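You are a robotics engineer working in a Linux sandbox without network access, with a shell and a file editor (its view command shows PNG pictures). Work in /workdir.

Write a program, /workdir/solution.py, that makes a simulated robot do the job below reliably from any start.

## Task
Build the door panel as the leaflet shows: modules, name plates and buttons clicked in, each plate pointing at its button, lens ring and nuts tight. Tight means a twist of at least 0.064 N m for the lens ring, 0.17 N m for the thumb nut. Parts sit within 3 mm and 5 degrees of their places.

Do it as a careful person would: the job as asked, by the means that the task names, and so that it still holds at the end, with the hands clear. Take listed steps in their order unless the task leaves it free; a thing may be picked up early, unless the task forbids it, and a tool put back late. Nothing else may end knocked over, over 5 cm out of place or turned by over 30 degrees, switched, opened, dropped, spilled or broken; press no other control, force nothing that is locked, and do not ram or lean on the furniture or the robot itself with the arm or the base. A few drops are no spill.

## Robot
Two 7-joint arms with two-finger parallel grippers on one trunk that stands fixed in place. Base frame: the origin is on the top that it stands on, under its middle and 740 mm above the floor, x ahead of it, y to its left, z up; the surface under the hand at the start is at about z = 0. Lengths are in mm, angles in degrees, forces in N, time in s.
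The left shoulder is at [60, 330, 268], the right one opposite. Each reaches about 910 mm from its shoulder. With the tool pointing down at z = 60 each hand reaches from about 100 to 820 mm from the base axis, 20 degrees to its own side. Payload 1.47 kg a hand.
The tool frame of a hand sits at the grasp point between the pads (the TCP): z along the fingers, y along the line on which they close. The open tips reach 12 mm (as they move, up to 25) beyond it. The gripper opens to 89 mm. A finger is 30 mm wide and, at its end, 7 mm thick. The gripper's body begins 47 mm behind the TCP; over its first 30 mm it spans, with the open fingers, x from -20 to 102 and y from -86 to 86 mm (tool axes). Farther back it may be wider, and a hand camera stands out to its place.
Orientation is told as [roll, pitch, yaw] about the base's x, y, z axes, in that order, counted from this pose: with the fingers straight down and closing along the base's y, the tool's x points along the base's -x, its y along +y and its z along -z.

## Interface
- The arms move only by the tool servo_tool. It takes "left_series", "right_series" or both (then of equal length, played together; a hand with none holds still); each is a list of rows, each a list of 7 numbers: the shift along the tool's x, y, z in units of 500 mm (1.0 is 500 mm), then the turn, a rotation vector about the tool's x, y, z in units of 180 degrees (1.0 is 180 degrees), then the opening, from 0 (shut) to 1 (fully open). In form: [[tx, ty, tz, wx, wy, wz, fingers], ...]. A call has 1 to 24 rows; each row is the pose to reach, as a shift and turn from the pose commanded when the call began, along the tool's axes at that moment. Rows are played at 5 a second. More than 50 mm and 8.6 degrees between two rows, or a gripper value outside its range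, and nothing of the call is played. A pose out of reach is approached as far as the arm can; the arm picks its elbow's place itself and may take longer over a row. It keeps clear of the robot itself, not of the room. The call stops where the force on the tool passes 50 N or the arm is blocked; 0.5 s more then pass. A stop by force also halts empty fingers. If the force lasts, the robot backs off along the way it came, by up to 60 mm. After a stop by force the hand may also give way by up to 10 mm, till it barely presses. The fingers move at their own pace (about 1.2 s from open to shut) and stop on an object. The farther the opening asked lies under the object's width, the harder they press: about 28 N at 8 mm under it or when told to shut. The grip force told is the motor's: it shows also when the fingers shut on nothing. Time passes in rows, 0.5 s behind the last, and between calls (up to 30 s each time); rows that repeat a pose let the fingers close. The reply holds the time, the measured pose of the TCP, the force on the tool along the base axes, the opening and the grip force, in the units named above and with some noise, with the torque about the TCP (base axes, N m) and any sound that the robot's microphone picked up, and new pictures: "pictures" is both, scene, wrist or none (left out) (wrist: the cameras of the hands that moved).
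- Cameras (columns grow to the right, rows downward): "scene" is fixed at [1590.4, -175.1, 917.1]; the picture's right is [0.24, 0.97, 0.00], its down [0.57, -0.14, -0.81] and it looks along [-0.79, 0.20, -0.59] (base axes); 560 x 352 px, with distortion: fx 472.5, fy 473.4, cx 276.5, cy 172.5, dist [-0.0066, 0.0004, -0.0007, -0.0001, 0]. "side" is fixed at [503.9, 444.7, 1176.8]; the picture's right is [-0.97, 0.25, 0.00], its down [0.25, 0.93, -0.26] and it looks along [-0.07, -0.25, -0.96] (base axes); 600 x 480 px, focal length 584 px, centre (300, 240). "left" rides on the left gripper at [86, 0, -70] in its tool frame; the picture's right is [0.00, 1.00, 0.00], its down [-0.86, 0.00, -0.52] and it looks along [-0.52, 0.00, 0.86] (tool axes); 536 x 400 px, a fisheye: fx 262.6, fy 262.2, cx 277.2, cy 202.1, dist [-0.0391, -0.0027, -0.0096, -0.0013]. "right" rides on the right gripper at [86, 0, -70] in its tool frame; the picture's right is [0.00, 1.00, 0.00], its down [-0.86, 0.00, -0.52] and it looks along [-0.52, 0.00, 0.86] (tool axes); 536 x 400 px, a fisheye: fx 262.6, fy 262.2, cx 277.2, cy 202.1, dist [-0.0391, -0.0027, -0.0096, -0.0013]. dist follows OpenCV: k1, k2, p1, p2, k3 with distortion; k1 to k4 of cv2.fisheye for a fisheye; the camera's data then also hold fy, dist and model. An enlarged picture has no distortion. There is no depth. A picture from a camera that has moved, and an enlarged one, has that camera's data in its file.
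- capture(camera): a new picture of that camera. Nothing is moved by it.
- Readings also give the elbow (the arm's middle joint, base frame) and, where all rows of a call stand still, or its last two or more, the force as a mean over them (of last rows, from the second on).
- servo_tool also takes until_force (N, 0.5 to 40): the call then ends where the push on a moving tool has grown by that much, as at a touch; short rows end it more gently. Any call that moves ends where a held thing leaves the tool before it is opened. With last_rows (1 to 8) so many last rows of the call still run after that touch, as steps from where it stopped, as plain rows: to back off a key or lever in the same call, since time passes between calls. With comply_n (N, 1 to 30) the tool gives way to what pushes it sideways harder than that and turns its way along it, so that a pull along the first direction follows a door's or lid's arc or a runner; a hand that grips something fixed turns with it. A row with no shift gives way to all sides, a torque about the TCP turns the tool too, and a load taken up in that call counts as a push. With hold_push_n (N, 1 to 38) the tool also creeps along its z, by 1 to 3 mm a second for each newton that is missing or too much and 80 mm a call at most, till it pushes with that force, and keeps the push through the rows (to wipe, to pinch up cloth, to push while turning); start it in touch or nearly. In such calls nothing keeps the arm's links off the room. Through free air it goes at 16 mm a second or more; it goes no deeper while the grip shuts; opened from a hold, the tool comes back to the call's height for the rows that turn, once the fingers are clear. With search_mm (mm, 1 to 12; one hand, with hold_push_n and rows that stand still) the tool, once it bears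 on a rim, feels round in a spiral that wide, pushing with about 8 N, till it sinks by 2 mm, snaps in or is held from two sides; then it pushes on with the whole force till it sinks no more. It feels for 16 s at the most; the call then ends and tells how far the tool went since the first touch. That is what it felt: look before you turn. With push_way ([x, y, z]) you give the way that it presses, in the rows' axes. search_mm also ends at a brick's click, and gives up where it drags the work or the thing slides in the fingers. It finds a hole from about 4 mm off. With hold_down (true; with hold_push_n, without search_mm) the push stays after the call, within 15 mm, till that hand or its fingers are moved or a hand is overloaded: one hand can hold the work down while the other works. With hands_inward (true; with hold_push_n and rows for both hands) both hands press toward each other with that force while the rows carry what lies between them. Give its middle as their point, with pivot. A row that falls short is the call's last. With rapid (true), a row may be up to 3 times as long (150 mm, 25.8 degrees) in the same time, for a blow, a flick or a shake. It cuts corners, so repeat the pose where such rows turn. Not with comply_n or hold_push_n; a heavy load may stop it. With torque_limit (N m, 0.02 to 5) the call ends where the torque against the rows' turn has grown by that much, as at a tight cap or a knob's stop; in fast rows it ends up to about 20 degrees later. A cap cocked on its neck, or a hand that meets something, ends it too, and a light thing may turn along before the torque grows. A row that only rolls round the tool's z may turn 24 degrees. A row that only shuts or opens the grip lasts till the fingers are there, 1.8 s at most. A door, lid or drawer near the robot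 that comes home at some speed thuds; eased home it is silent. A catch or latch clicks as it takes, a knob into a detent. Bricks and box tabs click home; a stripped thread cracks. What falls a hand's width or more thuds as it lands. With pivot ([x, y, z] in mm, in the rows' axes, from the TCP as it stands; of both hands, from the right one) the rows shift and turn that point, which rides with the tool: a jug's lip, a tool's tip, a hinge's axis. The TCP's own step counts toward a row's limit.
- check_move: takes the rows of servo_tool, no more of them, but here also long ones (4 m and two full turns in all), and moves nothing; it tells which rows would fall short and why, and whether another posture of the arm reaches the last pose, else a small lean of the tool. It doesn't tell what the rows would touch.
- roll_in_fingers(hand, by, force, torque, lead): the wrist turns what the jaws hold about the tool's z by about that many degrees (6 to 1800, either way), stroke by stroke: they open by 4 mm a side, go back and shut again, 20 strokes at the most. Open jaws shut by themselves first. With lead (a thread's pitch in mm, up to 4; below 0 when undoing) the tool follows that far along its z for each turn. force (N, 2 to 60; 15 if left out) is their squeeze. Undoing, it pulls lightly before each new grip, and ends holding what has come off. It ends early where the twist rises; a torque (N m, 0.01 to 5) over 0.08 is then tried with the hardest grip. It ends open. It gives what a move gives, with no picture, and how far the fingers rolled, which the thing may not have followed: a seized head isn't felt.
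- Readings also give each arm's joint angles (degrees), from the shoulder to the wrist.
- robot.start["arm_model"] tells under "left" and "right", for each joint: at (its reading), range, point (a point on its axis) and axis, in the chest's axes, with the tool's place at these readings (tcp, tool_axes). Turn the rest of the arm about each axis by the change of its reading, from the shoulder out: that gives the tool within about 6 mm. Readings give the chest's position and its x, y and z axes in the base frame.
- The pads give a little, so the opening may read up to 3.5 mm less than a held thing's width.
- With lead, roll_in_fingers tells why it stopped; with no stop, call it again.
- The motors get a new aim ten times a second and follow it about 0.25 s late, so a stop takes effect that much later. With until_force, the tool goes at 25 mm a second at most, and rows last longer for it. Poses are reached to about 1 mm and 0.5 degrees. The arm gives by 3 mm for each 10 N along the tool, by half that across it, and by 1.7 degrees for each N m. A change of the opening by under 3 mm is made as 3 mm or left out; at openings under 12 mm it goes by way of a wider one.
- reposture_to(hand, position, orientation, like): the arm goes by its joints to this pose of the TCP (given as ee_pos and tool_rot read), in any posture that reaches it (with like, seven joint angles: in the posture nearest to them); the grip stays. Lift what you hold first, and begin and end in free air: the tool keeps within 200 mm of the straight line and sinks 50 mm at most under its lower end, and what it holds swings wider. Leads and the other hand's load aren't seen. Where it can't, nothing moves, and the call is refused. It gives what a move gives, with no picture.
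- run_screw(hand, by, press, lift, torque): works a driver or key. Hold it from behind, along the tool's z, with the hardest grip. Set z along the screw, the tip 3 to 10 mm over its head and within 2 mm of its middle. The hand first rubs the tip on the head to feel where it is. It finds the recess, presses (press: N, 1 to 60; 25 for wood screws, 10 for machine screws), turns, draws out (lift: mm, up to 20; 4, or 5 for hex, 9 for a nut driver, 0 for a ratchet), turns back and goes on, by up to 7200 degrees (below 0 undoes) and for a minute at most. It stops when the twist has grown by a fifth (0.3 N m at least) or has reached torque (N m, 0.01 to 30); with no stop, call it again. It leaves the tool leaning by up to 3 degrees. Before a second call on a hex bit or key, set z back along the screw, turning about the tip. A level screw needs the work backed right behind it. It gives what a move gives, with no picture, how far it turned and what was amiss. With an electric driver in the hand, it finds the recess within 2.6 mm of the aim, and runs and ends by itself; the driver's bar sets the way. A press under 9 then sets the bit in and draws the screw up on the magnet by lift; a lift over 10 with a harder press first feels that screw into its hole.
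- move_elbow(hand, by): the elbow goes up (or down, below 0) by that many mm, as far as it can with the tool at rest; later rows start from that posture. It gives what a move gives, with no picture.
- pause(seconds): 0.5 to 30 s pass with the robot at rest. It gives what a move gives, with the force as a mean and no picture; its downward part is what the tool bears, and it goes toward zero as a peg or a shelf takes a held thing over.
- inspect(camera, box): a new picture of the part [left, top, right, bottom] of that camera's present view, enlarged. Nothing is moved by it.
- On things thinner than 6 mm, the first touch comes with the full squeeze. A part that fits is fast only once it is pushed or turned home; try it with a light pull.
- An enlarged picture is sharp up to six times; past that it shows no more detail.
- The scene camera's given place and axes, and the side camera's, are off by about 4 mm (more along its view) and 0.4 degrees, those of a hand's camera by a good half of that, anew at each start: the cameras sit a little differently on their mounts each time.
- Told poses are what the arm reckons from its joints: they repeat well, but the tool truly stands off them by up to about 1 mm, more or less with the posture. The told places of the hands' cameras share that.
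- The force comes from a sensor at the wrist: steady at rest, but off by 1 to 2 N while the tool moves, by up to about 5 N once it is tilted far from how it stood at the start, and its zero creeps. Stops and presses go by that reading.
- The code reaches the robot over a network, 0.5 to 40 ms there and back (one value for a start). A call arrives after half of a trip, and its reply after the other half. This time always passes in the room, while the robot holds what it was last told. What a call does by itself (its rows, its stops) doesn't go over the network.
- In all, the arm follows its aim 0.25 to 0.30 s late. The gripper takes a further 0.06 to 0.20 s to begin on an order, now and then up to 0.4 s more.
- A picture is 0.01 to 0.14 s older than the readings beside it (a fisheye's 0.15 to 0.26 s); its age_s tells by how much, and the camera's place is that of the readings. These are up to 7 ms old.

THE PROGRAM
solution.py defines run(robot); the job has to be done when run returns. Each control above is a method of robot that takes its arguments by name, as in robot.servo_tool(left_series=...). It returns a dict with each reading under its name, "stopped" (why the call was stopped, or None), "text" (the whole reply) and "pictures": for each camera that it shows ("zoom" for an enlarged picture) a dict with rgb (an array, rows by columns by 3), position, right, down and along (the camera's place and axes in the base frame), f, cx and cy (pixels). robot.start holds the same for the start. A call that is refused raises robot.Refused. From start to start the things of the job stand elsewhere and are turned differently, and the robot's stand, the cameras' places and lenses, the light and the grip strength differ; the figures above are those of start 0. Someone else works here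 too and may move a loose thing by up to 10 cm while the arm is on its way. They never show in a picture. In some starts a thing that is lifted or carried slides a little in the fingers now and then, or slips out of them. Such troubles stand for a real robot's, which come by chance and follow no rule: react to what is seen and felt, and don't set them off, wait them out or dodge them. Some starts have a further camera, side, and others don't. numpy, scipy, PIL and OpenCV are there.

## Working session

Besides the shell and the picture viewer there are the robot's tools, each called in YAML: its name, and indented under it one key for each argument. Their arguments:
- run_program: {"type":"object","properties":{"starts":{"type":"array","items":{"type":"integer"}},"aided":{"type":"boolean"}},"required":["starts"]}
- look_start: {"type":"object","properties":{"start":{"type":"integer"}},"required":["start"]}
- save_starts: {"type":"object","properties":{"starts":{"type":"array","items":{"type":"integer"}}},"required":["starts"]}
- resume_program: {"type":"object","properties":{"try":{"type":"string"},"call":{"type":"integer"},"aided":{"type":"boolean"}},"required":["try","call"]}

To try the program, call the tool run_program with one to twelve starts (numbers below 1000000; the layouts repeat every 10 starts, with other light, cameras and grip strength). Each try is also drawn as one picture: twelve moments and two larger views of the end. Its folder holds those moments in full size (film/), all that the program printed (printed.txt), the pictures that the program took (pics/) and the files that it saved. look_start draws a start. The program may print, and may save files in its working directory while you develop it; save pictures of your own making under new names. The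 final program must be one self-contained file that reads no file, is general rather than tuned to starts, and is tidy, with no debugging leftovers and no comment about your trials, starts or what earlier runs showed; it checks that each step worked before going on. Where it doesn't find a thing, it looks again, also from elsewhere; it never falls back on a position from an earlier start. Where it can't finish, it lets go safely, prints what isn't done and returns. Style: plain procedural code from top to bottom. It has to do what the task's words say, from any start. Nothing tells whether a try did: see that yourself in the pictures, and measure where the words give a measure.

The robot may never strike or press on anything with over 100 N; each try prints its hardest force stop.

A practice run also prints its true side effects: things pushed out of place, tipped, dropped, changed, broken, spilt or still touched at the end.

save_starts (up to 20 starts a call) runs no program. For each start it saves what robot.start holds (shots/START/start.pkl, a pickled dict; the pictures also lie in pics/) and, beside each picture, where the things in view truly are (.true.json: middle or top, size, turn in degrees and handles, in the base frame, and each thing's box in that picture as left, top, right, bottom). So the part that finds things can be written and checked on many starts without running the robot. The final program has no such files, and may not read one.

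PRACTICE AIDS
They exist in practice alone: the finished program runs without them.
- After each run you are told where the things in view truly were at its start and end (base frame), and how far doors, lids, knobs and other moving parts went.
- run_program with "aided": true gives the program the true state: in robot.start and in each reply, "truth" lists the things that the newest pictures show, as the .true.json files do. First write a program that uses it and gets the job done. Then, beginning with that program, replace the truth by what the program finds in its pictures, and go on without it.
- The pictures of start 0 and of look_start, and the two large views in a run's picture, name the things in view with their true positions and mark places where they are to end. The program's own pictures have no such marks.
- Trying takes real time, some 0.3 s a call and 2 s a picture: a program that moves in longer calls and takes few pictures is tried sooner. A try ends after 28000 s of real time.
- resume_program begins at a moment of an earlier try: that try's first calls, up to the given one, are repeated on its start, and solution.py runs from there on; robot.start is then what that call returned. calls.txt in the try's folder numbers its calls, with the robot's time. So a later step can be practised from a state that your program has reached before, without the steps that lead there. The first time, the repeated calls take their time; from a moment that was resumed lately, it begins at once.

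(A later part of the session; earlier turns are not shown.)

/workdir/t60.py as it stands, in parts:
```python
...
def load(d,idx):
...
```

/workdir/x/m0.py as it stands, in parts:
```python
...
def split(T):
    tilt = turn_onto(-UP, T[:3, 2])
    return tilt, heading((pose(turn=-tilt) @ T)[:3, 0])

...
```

run_program:
  starts: [110,111,112,113,114,116,117,119]
  aided: true

```text
start 110: the program ran to its end; ended at 2385 s after 1470 calls; force stops 1, the hardest at 50 N; side effects: none; picture: runs/037_start110/film.png
truly, at the start (base frame, mm): side rail middle [494.0, 70.0, 23.0], turned 135.0 degrees; end block middle [174.0, 449.0, 10.0], turned -173.0 degrees; side rail middle [603.0, 110.0, 20.0], turned 147.0 degrees; end block middle [403.0, 329.0, 10.0], turned -125.0 degrees; camera module middle [550.0, -264.0, 24.0], turned -177.0 degrees; speaker module middle [724.0, -294.0, 19.0], turned 144.0 degrees; reader module middle [625.0, -130.0, 23.0], turned 138.0 degrees; lens ring middle [718.0, -204.0, 14.0], turned 111.0 degrees; white name plate middle [146.0, 177.0, 16.0], turned 90.0 degrees; call button middle [300.0, 153.0, 16.0], turned 153.0 degrees; yellow name plate middle [237.0, 131.0, 16.0], turned 135.0 degrees; call button middle [244.0, 186.0, 16.0], turned 96.0 degrees; green name plate middle [85.0, 6.0, 8.0], turned 23.0 degrees; call button middle [167.0, 259.0, 16.0], turned -46.0 degrees; thumb nut middle [211.0, 317.0, 16.0], turned -88.0 degrees; thumb nut middle [236.0, 356.0, 16.0], turned 149.0 degrees
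truly, at the end (base frame, mm): side rail middle [400.0, -25.0, 53.0], turned 135.0 degrees; end block middle [326.0, 97.0, 48.0], turned 135.0 degrees; side rail middle [449.0, 24.0, 53.0], turned -45.0 degrees; end block middle [523.0, -99.0, 48.0], turned -45.0 degrees; camera module middle [496.0, -72.0, 38.0], turned 134.0 degrees; speaker module middle [459.0, -35.0, 36.0], turned 135.0 degrees; reader module middle [427.0, -4.0, 35.0], turned 135.0 degrees; lens ring middle [496.0, -72.0, 56.0], turned -51.0 degrees; white name plate middle [405.0, 34.0, 46.0], turned 135.0 degrees; call button middle [361.0, 38.0, 46.0], turned 77.0 degrees; yellow name plate middle [381.0, 58.0, 46.0], turned 135.0 degrees; call button middle [385.0, 14.0, 46.0], turned 175.0 degrees; green name plate middle [357.0, 82.0, 46.0], turned 135.0 degrees; call button middle [337.0, 62.0, 46.0], turned 34.0 degrees; thumb nut middle [506.0, 80.0, 16.0], turned -102.0 degrees; thumb nut middle [480.0, -144.0, 20.0], turned 81.0 degrees
                                                                                                                                                                                                                                                                                                                                                                                                                                                                                                                                                                                                                                                                                                                                                                                                                                                                                                                                                                                                                                                                                                                                                                                                                                                                                                                                                                                                               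                                                                                                                                                                                                                                                                                                                                                                                                                                                                                                                                                                                                                                                                                                                                                                                                                                                                                                                                                                                                                                                                                                                                                       
end 2385.0 real 3008 done 14

start 111: the program ran to its end; ended at 2849 s after 1659 calls; force stops 0; side effects: none; picture: runs/037_start111/film.png
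truly, at the start (base frame, mm): side rail middle [494.0, 70.0, 23.0], turned 135.0 degrees; end block middle [410.0, 304.0, 16.0], turned 123.0 degrees; side rail middle [610.0, 71.0, 23.0], turned -26.0 degrees; end block middle [291.0, 303.0, 18.0], turned 135.0 degrees; camera module middle [580.0, -191.0, 26.0], turned 135.0 degrees; speaker module middle [500.0, -300.0, 15.0], turned 2.0 degrees; reader module middle [641.0, -120.0, 23.0], turned -149.0 degrees; lens ring middle [701.0, -214.0, 14.0], turned -59.0 degrees; white name plate middle [65.0, 210.0, 9.0], turned 65.0 degrees; call button middle [290.0, 167.0, 16.0], turned 42.0 degrees; yellow name plate middle [237.0, 131.0, 16.0], turned 135.0 degrees; call button middle [243.0, 257.0, 16.0], turned -54.0 degrees; green name plate middle [194.0, 173.0, 16.0], turned 135.0 degrees; call button middle [151.0, 269.0, 16.0], turned -112.0 degrees; thumb nut middle [228.0, 313.0, 16.0], turned -117.0 degrees; thumb nut middle [258.0, 415.0, 11.0], turned -141.0 degrees
truly, at the end (base frame, mm): side rail middle [399.0, -26.0, 53.0], turned 135.0 degrees; end block middle [410.0, 305.0, 16.0], turned 124.0 degrees; side rail middle [500.0, 29.0, 15.0], turned -47.0 degrees; end block middle [291.0, 303.0, 18.0], turned 135.0 degrees; camera module middle [496.0, -72.0, 38.0], turned 134.0 degrees; speaker module middle [459.0, -35.0, 35.0], turned 135.0 degrees; reader module middle [428.0, -4.0, 35.0], turned -45.0 degrees; lens ring middle [496.0, -72.0, 56.0], turned -63.0 degrees; white name plate middle [405.0, 34.0, 46.0], turned 136.0 degrees; call button middle [337.0, 63.0, 46.0], turned 83.0 degrees; yellow name plate middle [381.0, 58.0, 46.0], turned 135.0 degrees; call button middle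 [361.0, 39.0, 46.0], turned -53.0 degrees; green name plate middle [357.0, 82.0, 46.0], turned 135.0 degrees; call button middle [385.0, 15.0, 46.0], turned -31.0 degrees; thumb nut middle [229.0, 314.0, 16.0], turned -117.0 degrees; thumb nut middle [258.0, 415.0, 11.0], turned -141.0 degrees
                                                                                                                                                                                                                                                                                                                                                                                                                                                                                                                                                                                                                                                                                                                                                                                                                                                                                                                                                                                                                                                                                                                                                                                                                                                                                                                                                                                                                                                                                                                                                                                                                                                                                                                                                                                                                                                                                                                                                                                                                                                                                                                                                                                        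                                                                                                                                                                                                                                                                                                                                                                              
end 2848.7 real 3458 done 11

start 112: the program ran to its end; ended at 2029 s after 1265 calls; force stops 0; side effects: none; picture: runs/037_start112/film.png
truly, at the start (base frame, mm): side rail middle [494.0, 70.0, 23.0], turned 135.0 degrees; end block middle [477.0, 153.0, 18.0], turned -142.0 degrees; side rail middle [649.0, 69.0, 15.0], turned -40.0 degrees; end block middle [291.0, 303.0, 18.0], turned 135.0 degrees; camera module middle [578.0, -223.0, 26.0], turned -39.0 degrees; speaker module middle [608.0, -330.0, 20.0], turned 145.0 degrees; reader module middle [697.0, -91.0, 23.0], turned -168.0 degrees; lens ring middle [693.0, -198.0, 14.0], turned 25.0 degrees; white name plate middle [105.0, 186.0, 13.0], turned 90.0 degrees; call button middle [283.0, 177.0, 16.0], turned 135.0 degrees; yellow name plate middle [237.0, 131.0, 16.0], turned 135.0 degrees; call button middle [240.0, 219.0, 16.0], turned 135.0 degrees; green name plate middle [194.0, 173.0, 16.0], turned 135.0 degrees; call button middle [163.0, 258.0, 16.0], turned 59.0 degrees; thumb nut middle [201.0, 324.0, 16.0], turned 128.0 degrees; thumb nut middle [391.0, 310.0, 9.0], turned -63.0 degrees
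truly, at the end (base frame, mm): side rail middle [494.0, 70.0, 23.0], turned 135.0 degrees; end block middle [477.0, 153.0, 18.0], turned -142.0 degrees; side rail middle [649.0, 69.0, 15.0], turned -40.0 degrees; end block middle [291.0, 303.0, 18.0], turned 135.0 degrees; camera module middle [496.0, -72.0, 38.0], turned -45.0 degrees; speaker module middle [459.0, -35.0, 35.0], turned 135.0 degrees; reader module middle [428.0, -4.0, 35.0], turned 135.0 degrees; lens ring middle [496.0, -72.0, 56.0], turned -38.0 degrees; white name plate middle [405.0, 34.0, 46.0], turned 135.0 degrees; call button middle [647.0, -60.0, 16.0], turned 121.0 degrees; yellow name plate middle [381.0, 58.0, 46.0], turned 135.0 degrees; call button middle [361.0, 38.0, 46.0], turned -164.0 degrees; green name plate middle [357.0, 82.0, 46.0], turned 135.0 degrees; call button middle [385.0, 14.0, 46.0], turned 138.0 degrees; thumb nut middle [201.0, 324.0, 16.0], turned 128.0 degrees; thumb nut middle [391.0, 310.0, 9.0], turned -63.0 degrees
                                                                                                                                                                                                                                                                                                                                                                                                                                                                                                                                                                                                                                                                                                                                                                                                                                                                                                                                                                                                                                                                                                                                                                                                                                                                                                                                                                                                           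                                                                                                                                                                                                                                                                                                                                                                                                                                                                                                                                                                                                                                                                                                                                                                                                                                                                                                                                                                                                                                                                                                                                                            
end 2028.9 real 2423 done 9

start 113: the program ran to its end; ended at 757 s after 436 calls; force stops 0; side effects: none; picture: runs/037_start113/film.png
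truly, at the start (base frame, mm): side rail middle [582.0, 101.0, 15.0], turned 139.0 degrees; end block middle [246.0, 413.0, 10.0], turned 46.0 degrees; side rail middle [482.0, 53.0, 23.0], turned 107.0 degrees; end block middle [412.0, 227.0, 16.0], turned 124.0 degrees; camera module middle [552.0, -286.0, 26.0], turned 154.0 degrees; speaker module middle [592.0, -369.0, 21.0], turned -137.0 degrees; reader module middle [645.0, -102.0, 23.0], turned -176.0 degrees; lens ring middle [671.0, -196.0, 14.0], turned -54.0 degrees; white name plate middle [52.0, 157.0, 9.0], turned 146.0 degrees; call button middle [272.0, 146.0, 16.0], turned -51.0 degrees; yellow name plate middle [202.0, 95.0, 16.0], turned 135.0 degrees; call button middle [206.0, 156.0, 16.0], turned -38.0 degrees; green name plate middle [159.0, 138.0, 16.0], turned 135.0 degrees; call button middle [160.0, 191.0, 16.0], turned -155.0 degrees; thumb nut middle [216.0, 255.0, 16.0], turned 10.0 degrees; thumb nut middle [199.0, 354.0, 9.0], turned -68.0 degrees
truly, at the end (base frame, mm): side rail middle [582.0, 101.0, 15.0], turned 139.0 degrees; end block middle [246.0, 413.0, 10.0], turned 46.0 degrees; side rail middle [482.0, 53.0, 23.0], turned 107.0 degrees; end block middle [412.0, 227.0, 16.0], turned 125.0 degrees; camera module middle [460.0, -107.0, 38.0], turned 134.0 degrees; speaker module middle [423.0, -70.0, 35.0], turned 135.0 degrees; reader module middle [392.0, -39.0, 35.0], turned 135.0 degrees; lens ring middle [460.0, -107.0, 56.0], turned -95.0 degrees; white name plate middle [472.0, -42.0, 17.0], turned -139.0 degrees; call button middle [272.0, 146.0, 16.0], turned -51.0 degrees; yellow name plate middle [202.0, 95.0, 16.0], turned 135.0 degrees; call button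 middle [206.0, 156.0, 16.0], turned -38.0 degrees; green name plate middle [159.0, 138.0, 16.0], turned 135.0 degrees; call button middle [160.0, 191.0, 16.0], turned -155.0 degrees; thumb nut middle [216.0, 255.0, 16.0], turned 10.0 degrees; thumb nut middle [199.0, 354.0, 9.0], turned -68.0 degrees
                                                                                                                                                                                                                                                                                                                                                                                                                                                                                                                                                                                                                                                                                                                                                                                                                                                                                                                                                                                                                                                                                                                                                                                                                                                                                                                                                                                                                                                                                                                                                                                                                                                                                                                                                                                                                                                                                                                                                                                                                                                                                                                                                                                 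                                                                                                                                                                                                                                                                                                                                                                                       
end 757.3 real 1287 done 4

start 114: the program ran to its end; ended at 2093 s after 1154 calls; force stops 0; side effects: none; picture: runs/037_start114/film.png
truly, at the start (base frame, mm): side rail middle [494.0, 0.0, 23.0], turned 135.0 degrees; end block middle [416.0, 234.0, 10.0], turned 46.0 degrees; side rail middle [611.0, 17.0, 21.0], turned 127.0 degrees; end block middle [307.0, 275.0, 18.0], turned -82.0 degrees; camera module middle [578.0, -311.0, 26.0], turned -149.0 degrees; speaker module middle [484.0, -431.0, 15.0], turned -71.0 degrees; reader module middle [647.0, -148.0, 23.0], turned -81.0 degrees; lens ring middle [708.0, -224.0, 14.0], turned -55.0 degrees; white name plate middle [67.0, 72.0, 8.0], turned -141.0 degrees; call button middle [294.0, 132.0, 16.0], turned 146.0 degrees; yellow name plate middle [237.0, 60.0, 16.0], turned 135.0 degrees; call button middle [252.0, 153.0, 16.0], turned -149.0 degrees; green name plate middle [194.0, 103.0, 16.0], turned 135.0 degrees; call button middle [166.0, 200.0, 16.0], turned 14.0 degrees; thumb nut middle [210.0, 264.0, 16.0], turned -96.0 degrees; thumb nut middle [182.0, 314.0, 8.0], turned -31.0 degrees
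truly, at the end (base frame, mm): side rail middle [400.0, -96.0, 53.0], turned 135.0 degrees; end block middle [523.0, -169.0, 48.0], turned -45.0 degrees; side rail middle [449.0, -46.0, 53.0], turned -45.0 degrees; end block middle [325.0, 27.0, 48.0], turned 135.0 degrees; camera module middle [496.0, -142.0, 38.0], turned 134.0 degrees; speaker module middle [459.0, -105.0, 35.0], turned 135.0 degrees; reader module middle [427.0, -75.0, 35.0], turned 135.0 degrees; lens ring middle [496.0, -142.0, 56.0], turned 146.0 degrees; white name plate middle [404.0, -36.0, 46.0], turned 136.0 degrees; call button middle [361.0, -32.0, 46.0], turned -134.0 degrees; yellow name plate middle [380.0, -12.0, 46.0], turned 135.0 degrees; call button middle [337.0, -8.0, 46.0], turned 114.0 degrees; green name plate middle [356.0, 12.0, 46.0], turned 135.0 degrees; call button middle [385.0, -56.0, 46.0], turned -125.0 degrees; thumb nut middle [322.0, 31.0, 66.0], turned -126.0 degrees; thumb nut middle [526.0, -172.0, 66.0], turned -40.0 degrees
                                                                                                                                                                                                                                                                                                                                                                                                                                                                                                                                                                                                                                                                                                                                                                                                                                                                                                                                                                                                                                                                                                                                                                                                                                                                                                                                                                                                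                                                                                                                                                                                                                                                                                                                                                                                                                                                                                                                                                                                                                                                                                                                                                                                                                                                                                                                                                                                                                                                                                                                                                                      
end 2093.0 real 2897 done 16

start 116: the program ran to its end; ended at 3379 s after 2129 calls; force stops 1, the hardest at 50 N; side effects: none; picture: runs/037_start116/film.png
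truly, at the start (base frame, mm): side rail middle [333.0, 146.0, 23.0], turned 138.0 degrees; end block middle [350.0, 321.0, 10.0], turned -137.0 degrees; side rail middle [641.0, -44.0, 23.0], turned -76.0 degrees; end block middle [500.0, 155.0, 13.0], turned -146.0 degrees; camera module middle [458.0, -393.0, 18.0], turned -147.0 degrees; speaker module middle [791.0, -363.0, 15.0], turned -176.0 degrees; reader module middle [640.0, -227.0, 23.0], turned 91.0 degrees; lens ring middle [728.0, -247.0, 14.0], turned 135.0 degrees; white name plate middle [139.0, 145.0, 16.0], turned -43.0 degrees; call button middle [283.0, 106.0, 16.0], turned 135.0 degrees; yellow name plate middle [237.0, 60.0, 16.0], turned 135.0 degrees; call button middle [240.0, 149.0, 16.0], turned 135.0 degrees; green name plate middle [182.0, 93.0, 16.0], turned -103.0 degrees; call button middle [180.0, 208.0, 16.0], turned -148.0 degrees; thumb nut middle [223.0, 258.0, 16.0], turned 135.0 degrees; thumb nut middle [196.0, 317.0, 8.0], turned 117.0 degrees
truly, at the end (base frame, mm): side rail middle [399.0, -96.0, 53.0], turned 135.0 degrees; end block middle [350.0, 321.0, 10.0], turned -137.0 degrees; side rail middle [394.0, 63.0, 20.0], turned -37.0 degrees; end block middle [501.0, 155.0, 13.0], turned -146.0 degrees; camera module middle [496.0, -143.0, 39.0], turned 135.0 degrees; speaker module middle [459.0, -106.0, 35.0], turned 135.0 degrees; reader module middle [428.0, -74.0, 35.0], turned -45.0 degrees; lens ring middle [496.0, -143.0, 56.0], turned 117.0 degrees; white name plate middle [405.0, -37.0, 46.0], turned 135.0 degrees; call button middle [385.0, -56.0, 46.0], turned -125.0 degrees; yellow name plate middle [381.0, -13.0, 46.0], turned 135.0 degrees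; call button middle [361.0, -32.0, 46.0], turned 176.0 degrees; green name plate middle [357.0, 11.0, 46.0], turned 135.0 degrees; call button middle [337.0, -8.0, 46.0], turned -21.0 degrees; thumb nut middle [223.0, 258.0, 16.0], turned 135.0 degrees; thumb nut middle [196.0, 317.0, 8.0], turned 117.0 degrees
                                                                                                                                                                                                                                                                                                                                                                                                                                                                                                                                                                                                                                                                                                                                                                                                                                                                                                                                                                                                                                                                                                                                                                                                                                                                                                                                                                                                                                                                                                                                                                                                                                                                                                                                                                                                                                                                                                                                                                                                                                                                                                                                                                      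                                                                                                                                                                                                                                                                                                                                                                                                
end 3378.6 real 7064 done 11

start 117: the program ran to its end; ended at 1218 s after 756 calls; force stops 0; side effects: none; picture: runs/037_start117/film.png
truly, at the start (base frame, mm): side rail middle [494.0, 70.0, 23.0], turned 135.0 degrees; end block middle [444.0, 246.0, 18.0], turned -61.0 degrees; side rail middle [572.0, 110.0, 23.0], turned 112.0 degrees; end block middle [291.0, 303.0, 18.0], turned 135.0 degrees; camera module middle [580.0, -191.0, 26.0], turned 135.0 degrees; speaker module middle [635.0, -242.0, 23.0], turned -100.0 degrees; reader module middle [753.0, -88.0, 23.0], turned 122.0 degrees; lens ring middle [690.0, -161.0, 14.0], turned 45.0 degrees; white name plate middle [69.0, 124.0, 8.0], turned 36.0 degrees; call button middle [271.0, 182.0, 16.0], turned -165.0 degrees; yellow name plate middle [293.0, 141.0, 16.0], turned -70.0 degrees; call button middle [240.0, 219.0, 16.0], turned 135.0 degrees; green name plate middle [182.0, 182.0, 16.0], turned 63.0 degrees; call button middle [203.0, 291.0, 16.0], turned -154.0 degrees; thumb nut middle [221.0, 344.0, 16.0], turned 45.0 degrees; thumb nut middle [243.0, 382.0, 16.0], turned -15.0 degrees
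truly, at the end (base frame, mm): side rail middle [494.0, 70.0, 23.0], turned 135.0 degrees; end block middle [444.0, 247.0, 18.0], turned -61.0 degrees; side rail middle [572.0, 110.0, 23.0], turned 112.0 degrees; end block middle [291.0, 303.0, 18.0], turned 135.0 degrees; camera module middle [496.0, -72.0, 38.0], turned 134.0 degrees; speaker module middle [459.0, -35.0, 35.0], turned 135.0 degrees; reader module middle [427.0, -5.0, 35.0], turned -45.0 degrees; lens ring middle [496.0, -72.0, 56.0], turned -92.0 degrees; white name plate middle [405.0, 34.0, 46.0], turned 135.0 degrees; call button middle [278.0, 60.0, 16.0], turned -70.0 degrees; yellow name plate middle [381.0, 58.0, 46.0], turned 135.0 degrees; call button middle [385.0, 14.0, 46.0], turned 36.0 degrees; green name plate middle [357.0, 82.0, 46.0], turned 134.0 degrees; call button middle [236.0, -31.0, 8.0], turned -123.0 degrees; thumb nut middle [221.0, 344.0, 16.0], turned 45.0 degrees; thumb nut middle [243.0, 382.0, 16.0], turned -15.0 degrees
                                                                                                                                                                                                                                                                                                                                                                                                                                                                                                                                                                                                                                                                                                                                                                                                                                                                                                                                                                                                                                                                                                                                                                                                                                                                                                                                                                                                             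                                                                                                                                                                                                                                                                                                                                                                                                                                                                                                                                                                                                                                                                                                                                                                                                                                                                                                                                                                                                                                                                                                                                                          
end 1218.2 real 1759 done 8

start 119: the program ran to its end; ended at 1873 s after 1025 calls; force stops 0; side effects: none; picture: runs/037_start119/film.png
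truly, at the start (base frame, mm): side rail middle [494.0, 0.0, 23.0], turned 135.0 degrees; end block middle [403.0, 152.0, 18.0], turned -57.0 degrees; side rail middle [634.0, 16.0, 20.0], turned -60.0 degrees; end block middle [375.0, 252.0, 17.0], turned 167.0 degrees; camera module middle [601.0, -271.0, 26.0], turned -95.0 degrees; speaker module middle [685.0, -437.0, 15.0], turned -50.0 degrees; reader module middle [749.0, -152.0, 23.0], turned -77.0 degrees; lens ring middle [716.0, -257.0, 14.0], turned 22.0 degrees; white name plate middle [101.0, 193.0, 12.0], turned 77.0 degrees; call button middle [285.0, 127.0, 16.0], turned -154.0 degrees; yellow name plate middle [237.0, 60.0, 16.0], turned 135.0 degrees; call button middle [220.0, 161.0, 16.0], turned -171.0 degrees; green name plate middle [103.0, -15.0, 8.0], turned -16.0 degrees; call button middle [193.0, 221.0, 16.0], turned -114.0 degrees; thumb nut middle [223.0, 258.0, 16.0], turned 135.0 degrees; thumb nut middle [207.0, 390.0, 8.0], turned 118.0 degrees
truly, at the end (base frame, mm): side rail middle [400.0, -96.0, 53.0], turned 135.0 degrees; end block middle [523.0, -170.0, 48.0], turned -45.0 degrees; side rail middle [449.0, -46.0, 53.0], turned -45.0 degrees; end block middle [326.0, 27.0, 48.0], turned 135.0 degrees; camera module middle [496.0, -143.0, 38.0], turned -46.0 degrees; speaker module middle [459.0, -106.0, 36.0], turned -45.0 degrees; reader module middle [427.0, -75.0, 35.0], turned 135.0 degrees; lens ring middle [496.0, -143.0, 56.0], turned -141.0 degrees; white name plate middle [405.0, -37.0, 46.0], turned 135.0 degrees; call button middle [337.0, -8.0, 46.0], turned -73.0 degrees; yellow name plate middle [381.0, -13.0, 46.0], turned 135.0 degrees; call button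 middle [361.0, -32.0, 46.0], turned -109.0 degrees; green name plate middle [357.0, 11.0, 46.0], turned 135.0 degrees; call button middle [385.0, -56.0, 46.0], turned -33.0 degrees; thumb nut middle [322.0, 31.0, 66.0], turned 88.0 degrees; thumb nut middle [526.0, -173.0, 66.0], turned 9.0 degrees
                                                                                                                                                                                                                                                                                                                                                                                                                                                                                                                                                                                                                                                                                                                                                                                                                                                                                                                                                                                                                                                                                                                                                                                                                                                                                                                                                                                                                                                                                                                                                                                                                                                                                                                                                                                                                                                                                                                                                                                                                                                                                                                                                                                   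                                                                                                                                                                                                                                                                                                                                                                                   
end 1873.3 real 2592 done 16
```

```bash
cd /workdir && for s in 110 111 112 113; do echo "=== $s"; ./lg.py runs/037_start$s 2>/dev/null | head -0; grep -v "refused\|^ *$" runs/037_start$s/printed.txt | awk '/DROPPED/{f=1} f' | grep -v " press \| panel 0\.[3-9].* d\[ *-\?[01]\.\| grip \| in hand 0\.[3-9]\| touch \| seated 0\.[3-9]\| roll \| search \| confirm 0\.[4-9]" | sed -E 's/ +/ /g; s/ real=[0-9]+//; s/ tip\[[^]]*\]//' | cut -c1-115 | uniq | head -60; done
```

```text
=== 110
block: DROPPED at [150. -23. 72.]
 1122 block 0.67 d[325. 188.2 28. ] r[ 140.1 -113.1 0. ] 
block t=1122 left c3.2 w32 A[ 51 171 34 -22 21 46] B[-39 351 76 -30 3 84]
block t=1154 right c11.8 w32 A[ 64 574 42 -24 -19 -52] B[ 69 563 73 60 6 -84]
 1211 block 0.71 d[246.3 199.4 50. ] r[ 61.5 -80.2 -80.2] 
block t=1211 right c8.8 w32 A[ 70 562 75 15 1 -85] B[ 74 563 75 -14 -5 111]
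block t=1249 left c11.4 w32 A[ -29 238 67 -34 50 -146] B[-41 638 82 -30 2 86]
nut t=1299 right c0.4 w23 A[ 77 664 38 0 0 -82] B[ 58 505 92 0 0 97]
nut: the nut slipped out of the fingers
 1347 nut 0.45 d[183.2 294.5 24. ] r[ 68.8 166.3 -0. ] 
nut t=1347 right c1.1 w23 A[ 76 703 40 0 -15 -1] B[ 61 626 40 12 -9 54]
nut t=1381 left c0.4 w23 A[-20 324 38 0 0 15] B[-43 637 92 0 0 18]
nut: DROPPED at [-150. 23. 76.]
 1628 on panel 0.27 d[428.2 -6.3 48.5] r[ -0.9 -3. -143.3] 
nut t=1628 right c15.0 w23 A[ 79 640 40 12 -8 -124] B[ 68 551 40 14 -6 -113]
nut t=1657 right c13.9 w23 A[ 68 549 37 0 0 107] B[ 50 608 37 0 0 -75]
 1673 confirm 0.39 d[-2.1 -0.1 -0. ] r[ 0. 0. -0.] 
nut t=1697 left c12.5 w23 A[-26 436 37 0 0 21] B[-28 474 37 0 0 -97]
 1711 confirm 0.37 d[0.7 1.2 0. ] r[ 0. -0. -0.] 
nut t=1730 left c13.2 w23 A[-28 474 37 0 0 -97] B[-29 512 37 0 0 4]
 1733 confirm 0.36 d[ 0.1 -0.8 -0. ] r[ 0. -0. 0.] 
nut: no hand can take the nut
nut t=1751 left c13.9 w23 A[-29 512 37 0 0 -16] B[-29 512 37 0 0 -96]
 1754 confirm 0.34 d[ 0.5 -0.1 -0. ] r[-0. -0. -0.] 
nut t=1772 left c14.6 w23 A[-29 512 37 0 0 64] B[-29 512 37 0 0 4]
nut t=1797 right c14.6 w23 A[ 43 606 37 0 0 -108] B[ 43 606 37 0 0 92]
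nut t=1832 left c15.3 w23 A[-29 512 37 0 0 104] B[-29 512 37 0 0 4]
nut: no hand can take the nut
nut t=1867 right c15.3 w23 A[ 43 606 37 0 0 92] B[ 43 606 37 0 0 92]
nut t=1896 left c16.0 w23 A[-29 512 37 0 0 -56] B[-29 512 37 0 0 4]
 1911 confirm 0.35 d[0.3 1. 0. ] r[ 0. -0. -0.1] 
nut t=1929 right c16.0 w23 A[ 43 606 37 0 0 32] B[ 43 606 37 0 0 92]
nut t=1960 right c16.7 w23 A[ 43 606 37 0 0 -8] B[ 43 606 37 0 0 -108]
nut: no hand can take the nut
nut t=1984 left c17.7 w23 A[ -29 512 37 0 0 -136] B[-29 512 37 0 0 -96]
nut t=2017 right c18.8 w23 A[ 43 606 37 0 0 -148] B[ 43 606 37 0 0 92]
nut t=2062 left c18.8 w23 A[-29 512 37 0 0 144] B[-29 512 37 0 0 -96]
nut t=2101 right c20.6 w23 A[ 43 606 37 0 0 172] B[ 43 606 37 0 0 92]
 2131 confirm 0.39 d[-2.1 1.4 -0. ] r[-0. -0. -0.] 
nut: no hand can take the nut
nut t=2148 left c21.0 w23 A[ -29 512 37 0 0 -176] B[-29 512 37 0 0 4]
nut: the nut slipped out of the fingers
 2212 nut 0.38 d[507.6 79.5 24. ] r[ -69. -166.2 0. ] 
nut t=2212 right c20.7 w23 A[ 42 605 40 -14 4 73] B[ 43 608 40 14 -5 -108]
nut t=2262 left c21.8 w23 A[-29 512 37 0 0 -56] B[-29 512 37 0 0 -96]
 2285 confirm 0.33 d[ 2.5 -0.7 0. ] r[ 0. -0. 0.] 
nut t=2301 left c22.5 w23 A[-29 512 37 0 0 -96] B[-29 512 37 0 0 4]
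 2316 confirm 0.36 d[ 0. -0.6 -0. ] r[ 0. -0. 0.1] 
nut t=2333 right c22.5 w23 A[ 43 606 37 0 0 -108] B[ 43 606 37 0 0 92]
nut: no hand can take the nut
Giving up: no hand can take the nut. Parts not in place: nut, nut
end 2385.0 real 3008 done 14
=== 111
rail: DROPPED at [-42. -11. 76.]
 1038 rail 0.42 d[487.5 18.8 15. ] r[-84.5 36.5 -36.5] 
rail t=1038 left c0.4 w3 A[-32 504 50 0 0 -13] B[-47 491 80 0 0 2]
 1115 rail 0.42 d[487.6 18.6 15. ] r[-84.5 36.5 -36.5] 
 1175 rail 0.43 d[488. 18.4 15. ] r[-84.5 36.5 -36.5] 
 1230 rail 0.39 d[488.2 18.5 15. ] r[-84.6 36.4 -36.4] 
 1288 rail 0.39 d[488.2 18.4 15. ] r[-84.5 36.4 -36.4] 
rail: no hand can take the rail
 1343 rail 0.37 d[487.3 19. 15. ] r[-84.5 36.4 -36.4] 
 1402 rail 0.41 d[487.6 18.6 15. ] r[-84.5 36.5 -36.5] 
 1459 rail 0.40 d[487.7 19.2 15. ] r[-84.5 36.5 -36.5] 
 1511 rail 0.41 d[487.8 18.6 15. ] r[-84.5 36.5 -36.5] 
rail: no hand can take the rail
 1565 rail 0.34 d[488.2 18.9 15. ] r[-84.5 36.5 -36.5] 
 1623 rail 0.40 d[487.4 19.4 15. ] r[-84.5 36.5 -36.5] 
 1679 rail 0.39 d[488.4 18.7 15. ] r[-84.6 36.4 -36.4] 
 1731 rail 0.41 d[488.3 18.6 15. ] r[-84.6 36.4 -36.4] 
rail: no hand can take the rail
 1782 rail 0.39 d[488.4 18.6 15. ] r[-84.5 36.5 -36.5] 
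 1837 rail 0.40 d[488.2 18.4 15. ] r[-84.6 36.4 -36.4] 
 1894 rail 0.41 d[488.6 18.7 15. ] r[-84.5 36.5 -36.5] 
 1946 rail 0.40 d[488.5 18.5 15. ] r[-84.5 36.5 -36.5] 
rail: no hand can take the rail
 2002 rail 0.36 d[487.6 19.3 15. ] r[-84.6 36.4 -36.4] 
 2058 rail 0.42 d[487.9 19.8 15. ] r[-84.6 36.4 -36.4] 
 2113 rail 0.38 d[487.7 19.9 15. ] r[-84.5 36.5 -36.5] 
 2168 rail 0.38 d[488.2 18.4 15. ] r[-84.5 36.5 -36.5] 
rail: no hand can take the rail
 2224 rail 0.37 d[487.6 20. 15. ] r[-84.5 36.5 -36.5] 
 2281 rail 0.41 d[488.3 18.4 15. ] r[-84.6 36.4 -36.4] 
 2339 rail 0.39 d[488. 18.8 15. ] r[-84.6 36.4 -36.4] 
 2395 rail 0.39 d[488.4 19.1 15. ] r[-84.5 36.5 -36.5] 
rail: no hand can take the rail
 2450 rail 0.38 d[488.4 19.1 15. ] r[-84.5 36.4 -36.4] 
 2504 rail 0.37 d[487.5 19.8 15. ] r[-84.6 36.4 -36.4] 
 2554 rail 0.43 d[488.3 18.9 15. ] r[-84.6 36.4 -36.4] 
 2611 rail 0.36 d[487.6 19.8 15. ] r[-84.6 36.4 -36.4] 
rail: no hand can take the rail
 2666 rail 0.39 d[487.8 18.8 15. ] r[-84.5 36.5 -36.5] 
 2722 rail 0.40 d[488.3 19.6 15. ] r[-84.5 36.5 -36.5] 
 2776 rail 0.36 d[487.7 19.9 15. ] r[-84.5 36.5 -36.5] 
 2831 rail 0.34 d[488.5 19.1 15. ] r[-84.6 36.4 -36.4] 
rail: no hand can take the rail
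Giving up: no hand can take the rail. Parts not in place: rail, block, block, nut, nut
end 2848.7 real 3458 done 11
=== 112
camera: DROPPED at [-138. 18. 77.]
 283 camera 0.53 d[ 391.9 -156.5 35. ] r[ 148.4 -101.9 -0. ] 
camera t=283 left c12.7 w52 A[-58 584 45 29 -6 79] B[ -44 721 67 56 -22 -111]
 362 camera 0.52 d[ 588.8 -165.5 35. ] r[55.8 87. 87. ] 
camera t=362 right c7.3 w52 A[ 17 568 60 0 0 7] B[ 17 569 60 0 0 68]
camera t=397 left c8.9 w52 A[-40 716 64 -37 -26 -55] B[-40 594 67 -45 4 85]
speaker t=453 right c0.5 w54 A[ 0 545 44 7 -7 -35] B[ 37 496 65 0 0 -82]
reader t=496 right c1.4 w54 A[ 21 672 52 -2 -15 -8] B[ 43 491 67 -15 -1 -88]
ring t=533 right c0.6 w29 A[ 12 646 37 0 0 104] B[ 31 506 81 0 0 -76]
ring: the ring slipped out of the fingers
 566 ring 0.68 d[ 648.9 -157.1 8. ] r[ -0. 0. 135.3] 
ring t=566 right c1.0 w29 A[ 16 614 37 0 0 -61] B[ 31 506 81 0 0 -76]
white plate t=678 right c2.4 w18 A[ 85 510 39 -13 -16 -87] B[ 47 505 74 0 0 -2]
yellow plate t=721 right c0.8 w18 A[ 69 497 43 0 0 -24] B[ 50 507 74 0 0 -5]
green plate t=754 right c0.8 w18 A[ 75 524 43 0 0 -30] B[ 54 512 74 0 0 -9]
button t=785 right c2.0 w16 A[ 80 598 44 12 -9 -125] B[ 47 472 75 3 15 -12]
button t=823 right c1.4 w16 A[ 67 553 42 0 0 -72] B[ 51 473 74 0 0 4]
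button: DROPPED at [52. 25. 79.]
 932 button 0.44 d[334.8 14.3 23. ] r[ 68.5 166.5 -0. ] 
button t=932 right c1.4 w16 A[ 72 577 42 0 0 -77] B[ 51 473 74 0 0 4]
button t=1000 left c13.6 w16 A[-51 417 38 0 0 -94] B[ -7 405 30 0 0 102]
button t=1052 left c13.6 w16 A[ -9 412 33 -1 15 4] B[-19 326 41 -4 15 14]
button t=1073 right c12.8 w16 A[ 61 631 38 0 0 -106] B[ 61 631 38 0 0 74]
 1088 confirm 0.39 d[ 0.5 -0.2 -0. ] r[ 0. -0. -0.] 
button: the button slipped out of the fingers
 1122 button 0.43 d[364.9 222.3 23. ] r[ 68.9 166.3 -0. ] 
button t=1122 right c13.5 w16 A[ 61 631 38 0 0 54] B[ 61 631 38 0 0 -106]
button t=1170 left c14.3 w16 A[-19 324 41 -12 9 54] B[-19 325 41 -8 12 34]
button t=1198 right c14.2 w16 A[ 61 631 38 0 0 94] B[ 61 631 38 0 0 74]
button t=1231 left c15.0 w16 A[-20 325 41 6 14 -25] B[-19 326 41 -4 15 14]
button: no hand can take the button
button t=1259 right c14.9 w16 A[ 61 631 38 0 0 14] B[ 61 631 38 0 0 74]
button t=1294 left c15.7 w16 A[-20 324 41 14 6 -65] B[-19 326 41 -4 15 14]
button: the button slipped out of the fingers
 1343 button 0.41 d[362.8 222.1 23. ] r[ 68.9 166.3 -0. ] 
button t=1343 right c15.6 w16 A[ 61 630 38 0 0 -26] B[ 61 631 38 0 0 -106]
button t=1396 left c16.5 w16 A[-19 322 41 -15 -1 94] B[-19 325 41 -8 12 34]
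button t=1424 right c17.5 w16 A[ 61 628 41 -11 -10 134] B[ 61 630 41 14 -4 -106]
button t=1463 left c18.0 w16 A[-20 321 41 14 -4 75] B[-33 703 41 -14 -5 -72]
 1476 confirm 0.38 d[ 0.3 1. -0. ] r[-0. -0. 0.] 
button: no hand can take the button
button t=1497 right c17.0 w16 A[ 25 646 38 0 0 -110] B[ 25 646 38 0 0 -70]
button t=1531 left c17.8 w16 A[-33 703 41 -14 -5 -72] B[-33 703 41 -14 -5 -72]
button t=1563 left c18.5 w16 A[-33 701 41 -8 -13 -32] B[-34 701 41 -3 -15 -11]
 1567 confirm 0.35 d[0.3 0.4 0. ] r[ 0. -0. -0.] 
button t=1582 left c19.2 w16 A[-34 701 41 2 -15 9] B[-33 703 41 -14 -5 -72]
button: no hand can take the button
button t=1602 right c19.2 w16 A[ 25 646 38 0 0 -150] B[ 25 646 38 0 0 -70]
button t=1637 left c19.9 w16 A[-34 702 41 11 -10 49] B[-33 703 41 -14 -5 -72]
button t=1674 left c21.0 w16 A[ -34 702 41 11 -10 -131] B[-33 703 41 -14 -5 108]
button t=1705 right c21.4 w16 A[ 24 644 43 28 -10 -109] B[ 24 644 43 28 -10 -109]
button: no hand can take the button
button t=1741 right c22.1 w16 A[ 24 644 43 28 -10 71] B[ 24 644 43 28 -10 71]
button t=1768 left c22.4 w16 A[-33 701 41 -8 -13 148] B[ -34 703 41 14 -5 -111]
 1802 in hand 0.29 d[-0.1 -0. -0.3] r[-0. -0.2 0. ] 
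button t=1810 right c22.8 w16 A[ 25 646 43 -30 0 90] B[ 24 644 43 28 -10 -109]
button t=1851 right c23.5 w16 A[ 25 644 43 -28 -10 -70] B[ 24 644 43 28 -10 71]
 1858 confirm 0.34 d[-1. -2.1 0. ] r[-0. -0. 0.] 
button: no hand can take the button
button t=1879 right c24.2 w16 A[ 25 642 43 -23 -19 130] B[ 24 644 43 28 -10 -109]
=== 113
```

```bash
cd /workdir && cat > lg2.sh <<'EOF'
#!/bin/bash
# ./lg2.sh RUN [N]: troubles and finds only
grep -v "refused\|^ *$" $1/printed.txt | awk '/ t=[0-9]+ real/{f=1} f' | grep -v " press \| panel [0-9.]* d\[ *-\?[012]\.\| grip \| in hand 0\.[2-9]\| touch \| seated 0\.[3-9]\| roll \| search \| confirm 0\.[3-9]\| c[0-5]\.[0-9] w\|reposture" | sed -E 's/ +/ /g; s/ real=[0-9]+//; s/ tip\[[^]]*\]//' | cut -c1-125 | uniq | head -${2:-40}
EOF
chmod +x lg2.sh; for s in 113 114 117 119; do echo "=== $s"; ./lg2.sh runs/037_start$s 30; done; echo == 116; ./lg2.sh runs/037_start116 45
```

```text
=== 113
drops at [7, 12, 15]
reader: the fingers did not close on the reader
 413 reader 0.79 d[587.8 -66. 8. ] r[-0. 0. 6.1] 
white plate t=589 right c8.0 w15 A[ 91 489 38 0 0 -127] B[ 66 596 46 0 0 79]
white plate t=614 left c10.5 w30 A[-22 269 40 -44 10 77] B[-33 647 39 -35 -28 -52]
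 674 white plate 0.55 d[602.1 -49.1 8. ] r[ -0. -0. -84.1] 
white plate: the white plate slipped out of the fingers
 724 white plate 0.46 d[466.9 -46.1 17. ] r[-105.3 -36.4 -105.3] 
white plate: no hand can take the white plate
Giving up: no hand can take the white plate. Parts not in place: white plate, yellow plate, green plate, button, button, butt
end 757.3 real 1287 done 4
=== 114
drops at [10, 11, 12]
white plate: the fingers did not close on the white plate
 582 white plate 0.62 d[126.3 63.1 0. ] r[ -0. 0. -141.3] 
rail: DROPPED at [45. 24. 75.]
 933 rail 0.39 d[610.3 16.1 6.2] r[ 6.1 16.8 126.8] 
 1072 rail 0.42 d[ 349.8 -118. 15.6] r[ -42.2 -114.2 96.7] 
rail: DROPPED at [72. 16. 83.]
 1274 rail 0.39 d[336.5 -92.4 19.7] r[ -50.1 -122.1 82.5] 
rail t=1274 left c6.9 w10 A[-58 508 40 21 5 14] B[-43 465 240 -33 -31 43]
block: the block slipped out of the fingers
 1392 block 0.72 d[306.3 270.3 7.7] r[ -0.1 0.4 -80.2] 
block: DROPPED at [39. 21. 73.]
 1519 on panel 0.34 d[389.9 -55. 62.4] r[-2.4 17.1 86.5] 
 1609 seated 0.23 d[0. 0.3 1.1] r[ 1.5 -0. 0. ] 
end 2093.0 real 2897 done 16
=== 117
drops at [7, 8, 10, 13, 15]
speaker: the fingers did not close on the speaker
 335 speaker 0.74 d[ 631.1 -156.7 8. ] r[ -0. -0. -100.9] 
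reader: the reader slipped out of the fingers
 429 reader 0.61 d[697.7 -54.2 24.4] r[-80.1 60.9 80.7] 
 486 reader 0.71 d[691.4 -72.3 8. ] r[-0. -0. 35.2] 
yellow plate t=676 left c6.1 w18 A[-41 294 45 0 0 61] B[-39 422 76 0 0 -96]
button: DROPPED at [53. 17. 74.]
 843 button 0.33 d[277.9 43.6 16. ] r[68.7 70.2 70.2] 
button: DROPPED at [15. 25. 78.]
 998 button 0.35 d[213.1 -35.1 16.3] r[ 23.7 -114.2 -114.5] 
 1180 button 0.43 d[270.8 57.1 15.9] r[58.5 83.9 83.9] 
button: no hand can take the button
Giving up: no hand can take the button. Parts not in place: button, button, rail, rail, block, block, nut, nut
end 1218.2 real 1759 done 8
=== 119
drops at [0, 6, 10]
camera: DROPPED at [-150. -20. 77.]
 375 camera 0.49 d[651.6 -94.7 35.8] r[-44. -99. 99.2] 
camera t=375 left c9.1 w52 A[ -38 723 60 29 -5 -100] B[-41 767 37 -49 -35 -54]
camera: the fingers met something on the way to the camera
camera t=388 right c9.2 w52 A[ 21 605 57 11 -28 -158] B[ 15 587 51 -56 -20 -70]
 407 confirm 0.03 d[ 1.7 -0. -1.4] r[ 0. 2.4 -0. ] 
camera: the camera is not where it was
 438 camera 0.53 d[ 650. -113.8 35. ] r[ 84.1 -37.8 -37.8] 
camera t=438 right c12.8 w52 A[ 19 597 56 12 -28 -157] B[ 15 587 51 -56 -20 -70]
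 494 camera 0.64 d[ 638.6 -193.7 8. ] r[-0. -0. 34.3] 
 776 confirm 0.12 d[-2.2 0.4 -0.2] r[-0. -0. 0.1] 
white plate: the white plate is not where it was
 799 white plate 0.63 d[102.4 192.6 4.4] r[-14.5 -2.2 79. ] 
green plate: DROPPED at [150. 27. 74.]
 981 green plate 0.41 d[193.9 -71.1 9. ] r[-12.4 89.4 12.4] 
green plate t=981 left c13.0 w30 A[-68 425 30 -45 5 -96] B[-28 284 42 -31 33 43]
 1050 green plate 0.56 d[292.3 191.9 8. ] r[ -0. -0. -164.3] 
rail: DROPPED at [100. -9. 77.]
 1298 rail 0.56 d[411.3 59.3 8. ] r[ -0. 0. -47.2] 
 1438 seated 0.22 d[-0. 0.2 0.7] r[ 0.2 -0. -0.3] 
end 1873.3 real 2592 done 16
== 116
drops at [7, 9, 10, 13, 15]
reader: the reader did not click in
button: DROPPED at [140. -11. 75.]
 812 button 0.36 d[220.6 77.2 17.3] r[-53.6 89.2 -89.3] 
!! STOP 936.5 servo_tool {'hold_push_n': 6, 'push_way': [0.20278729535651258, -0.003418125489716206, 0.979216844861304]} stop
 980 button 0.41 d[218.3 72.4 15.9] r[81.1 46.3 46.3] 
 1026 button 0.39 d[211.3 61.4 15.9] r[84.9 35.3 35.3] 
 1103 button 0.42 d[222. 72.4 16. ] r[83.3 40.4 40.4] 
 1150 button 0.40 d[203.2 52.7 16.7] r[ -40.1 102.4 -102.3] 
button: no hand can take the button
button t=1150 left c10.5 w16 A[ -62 336 40 -4 46 -161] B[-51 314 39 36 26 -54]
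 1181 confirm 0.28 d[-0.2 -0.4 0.8] r[ 0.1 -0. -0. ] 
 1211 button 0.54 d[266.7 107.9 7.5] r[ -0. 0. -45.] 
button: DROPPED at [76. 26. 72.]
 1311 button 0.52 d[303.8 -85.8 -0.5] r[ 0. 0. 135.4] 
rail: DROPPED at [84. -4. 82.]
 1568 on panel 0.09 d[361. -52. 62.9] r[-115.9 35.4 -30.2] 
 1801 on panel 0.10 d[367.3 -55.4 68.8] r[-103.2 34.7 -24.9] 
rail: the rail is not in sight
 2052 on panel 0.10 d[344.5 -53.3 76.9] r[ 34.1 78.7 135. ] 
rail: the rail is not in sight
 2258 on panel 0.10 d[379.7 -29.2 60.3] r[ 75.6 -23.8 -30.2] 
rail: the rail is not in sight
 2462 on panel 0.13 d[360.8 -33. 66.6] r[ 27.5 54.4 129.8] 
rail: the rail is not in sight
 2669 on panel 0.11 d[363.4 -47.1 55.7] r[ 13. 37.5 138.9] 
rail: the rail is not in sight
 2895 on panel 0.05 d[365.7 -60.6 58. ] r[ 26.6 114.2 84.4] 
rail: the rail is not in sight
 3150 on panel 0.11 d[379.8 -29.2 59.9] r[ 74.7 -23.2 -29.7] 
rail: the rail is not in sight
 3370 on panel 0.12 d[383.5 -16.2 60.2] r[ 27.6 -8.7 -43.9] 
rail: the rail is not in sight
Giving up: the rail is not in sight. Parts not in place: rail, block, block, nut, nut
end 3378.6 real 7064 done 11
```

```bash
cd /workdir && python3 - <<'EOF'
import pickle,cv2,numpy as np
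ims=[]
for d,t0,t1,n in(('116',1400,1570,8),('111',1100,1120,2),('113',700,730,1),('117',1150,1181,1)):
    S=pickle.load(open(f'runs/037_start{d}/shots.pkl','rb'))
    c=[(i,s) for i,s in enumerate(S) if t0<=s['time']<=t1 and s['tag'].startswith('study')]
    print(d,[(i,s['tag'].split('<')[1][5:9],round(s['time'])) for i,s in c])
    c=c[:n] if d=='116' else c[-n:]
    ims+=[cv2.putText(cv2.resize(cv2.imdecode(s['rgb'],1)[...,::-1],(400,400)).copy(),f"{d}:{i}",(5,20),0,.7,(0,0,255),2) for i,s in c]
ims+=[ims[0]*0]*(-len(ims)%4); cv2.imwrite('v/a.png',np.vstack([np.hstack(ims[k:k+4]) for k in range(0,len(ims),4)]))
EOF
```

```text
116 [(158, 'part', 1414), (159, 'part', 1416), (160, 'part', 1426), (161, 'part', 1428), (175, 'part', 1480), (176, 'part', 1482), (177, 'on_p', 1503), (178, 'on_p', 1506), (179, 'on_p', 1508), (180, 'on_p', 1510), (181, 'on_p', 1521), (182, 'on_p', 1523), (183, 'on_p', 1566), (184, 'on_p', 1568)]
111 [(133, 'part', 1113), (134, 'part', 1115)]
113 [(91, 'part', 722), (92, 'part', 724)]
117 [(149, 'part', 1152), (150, 'part', 1165), (151, 'part', 1168), (152, 'part', 1178), (153, 'part', 1180)]
```

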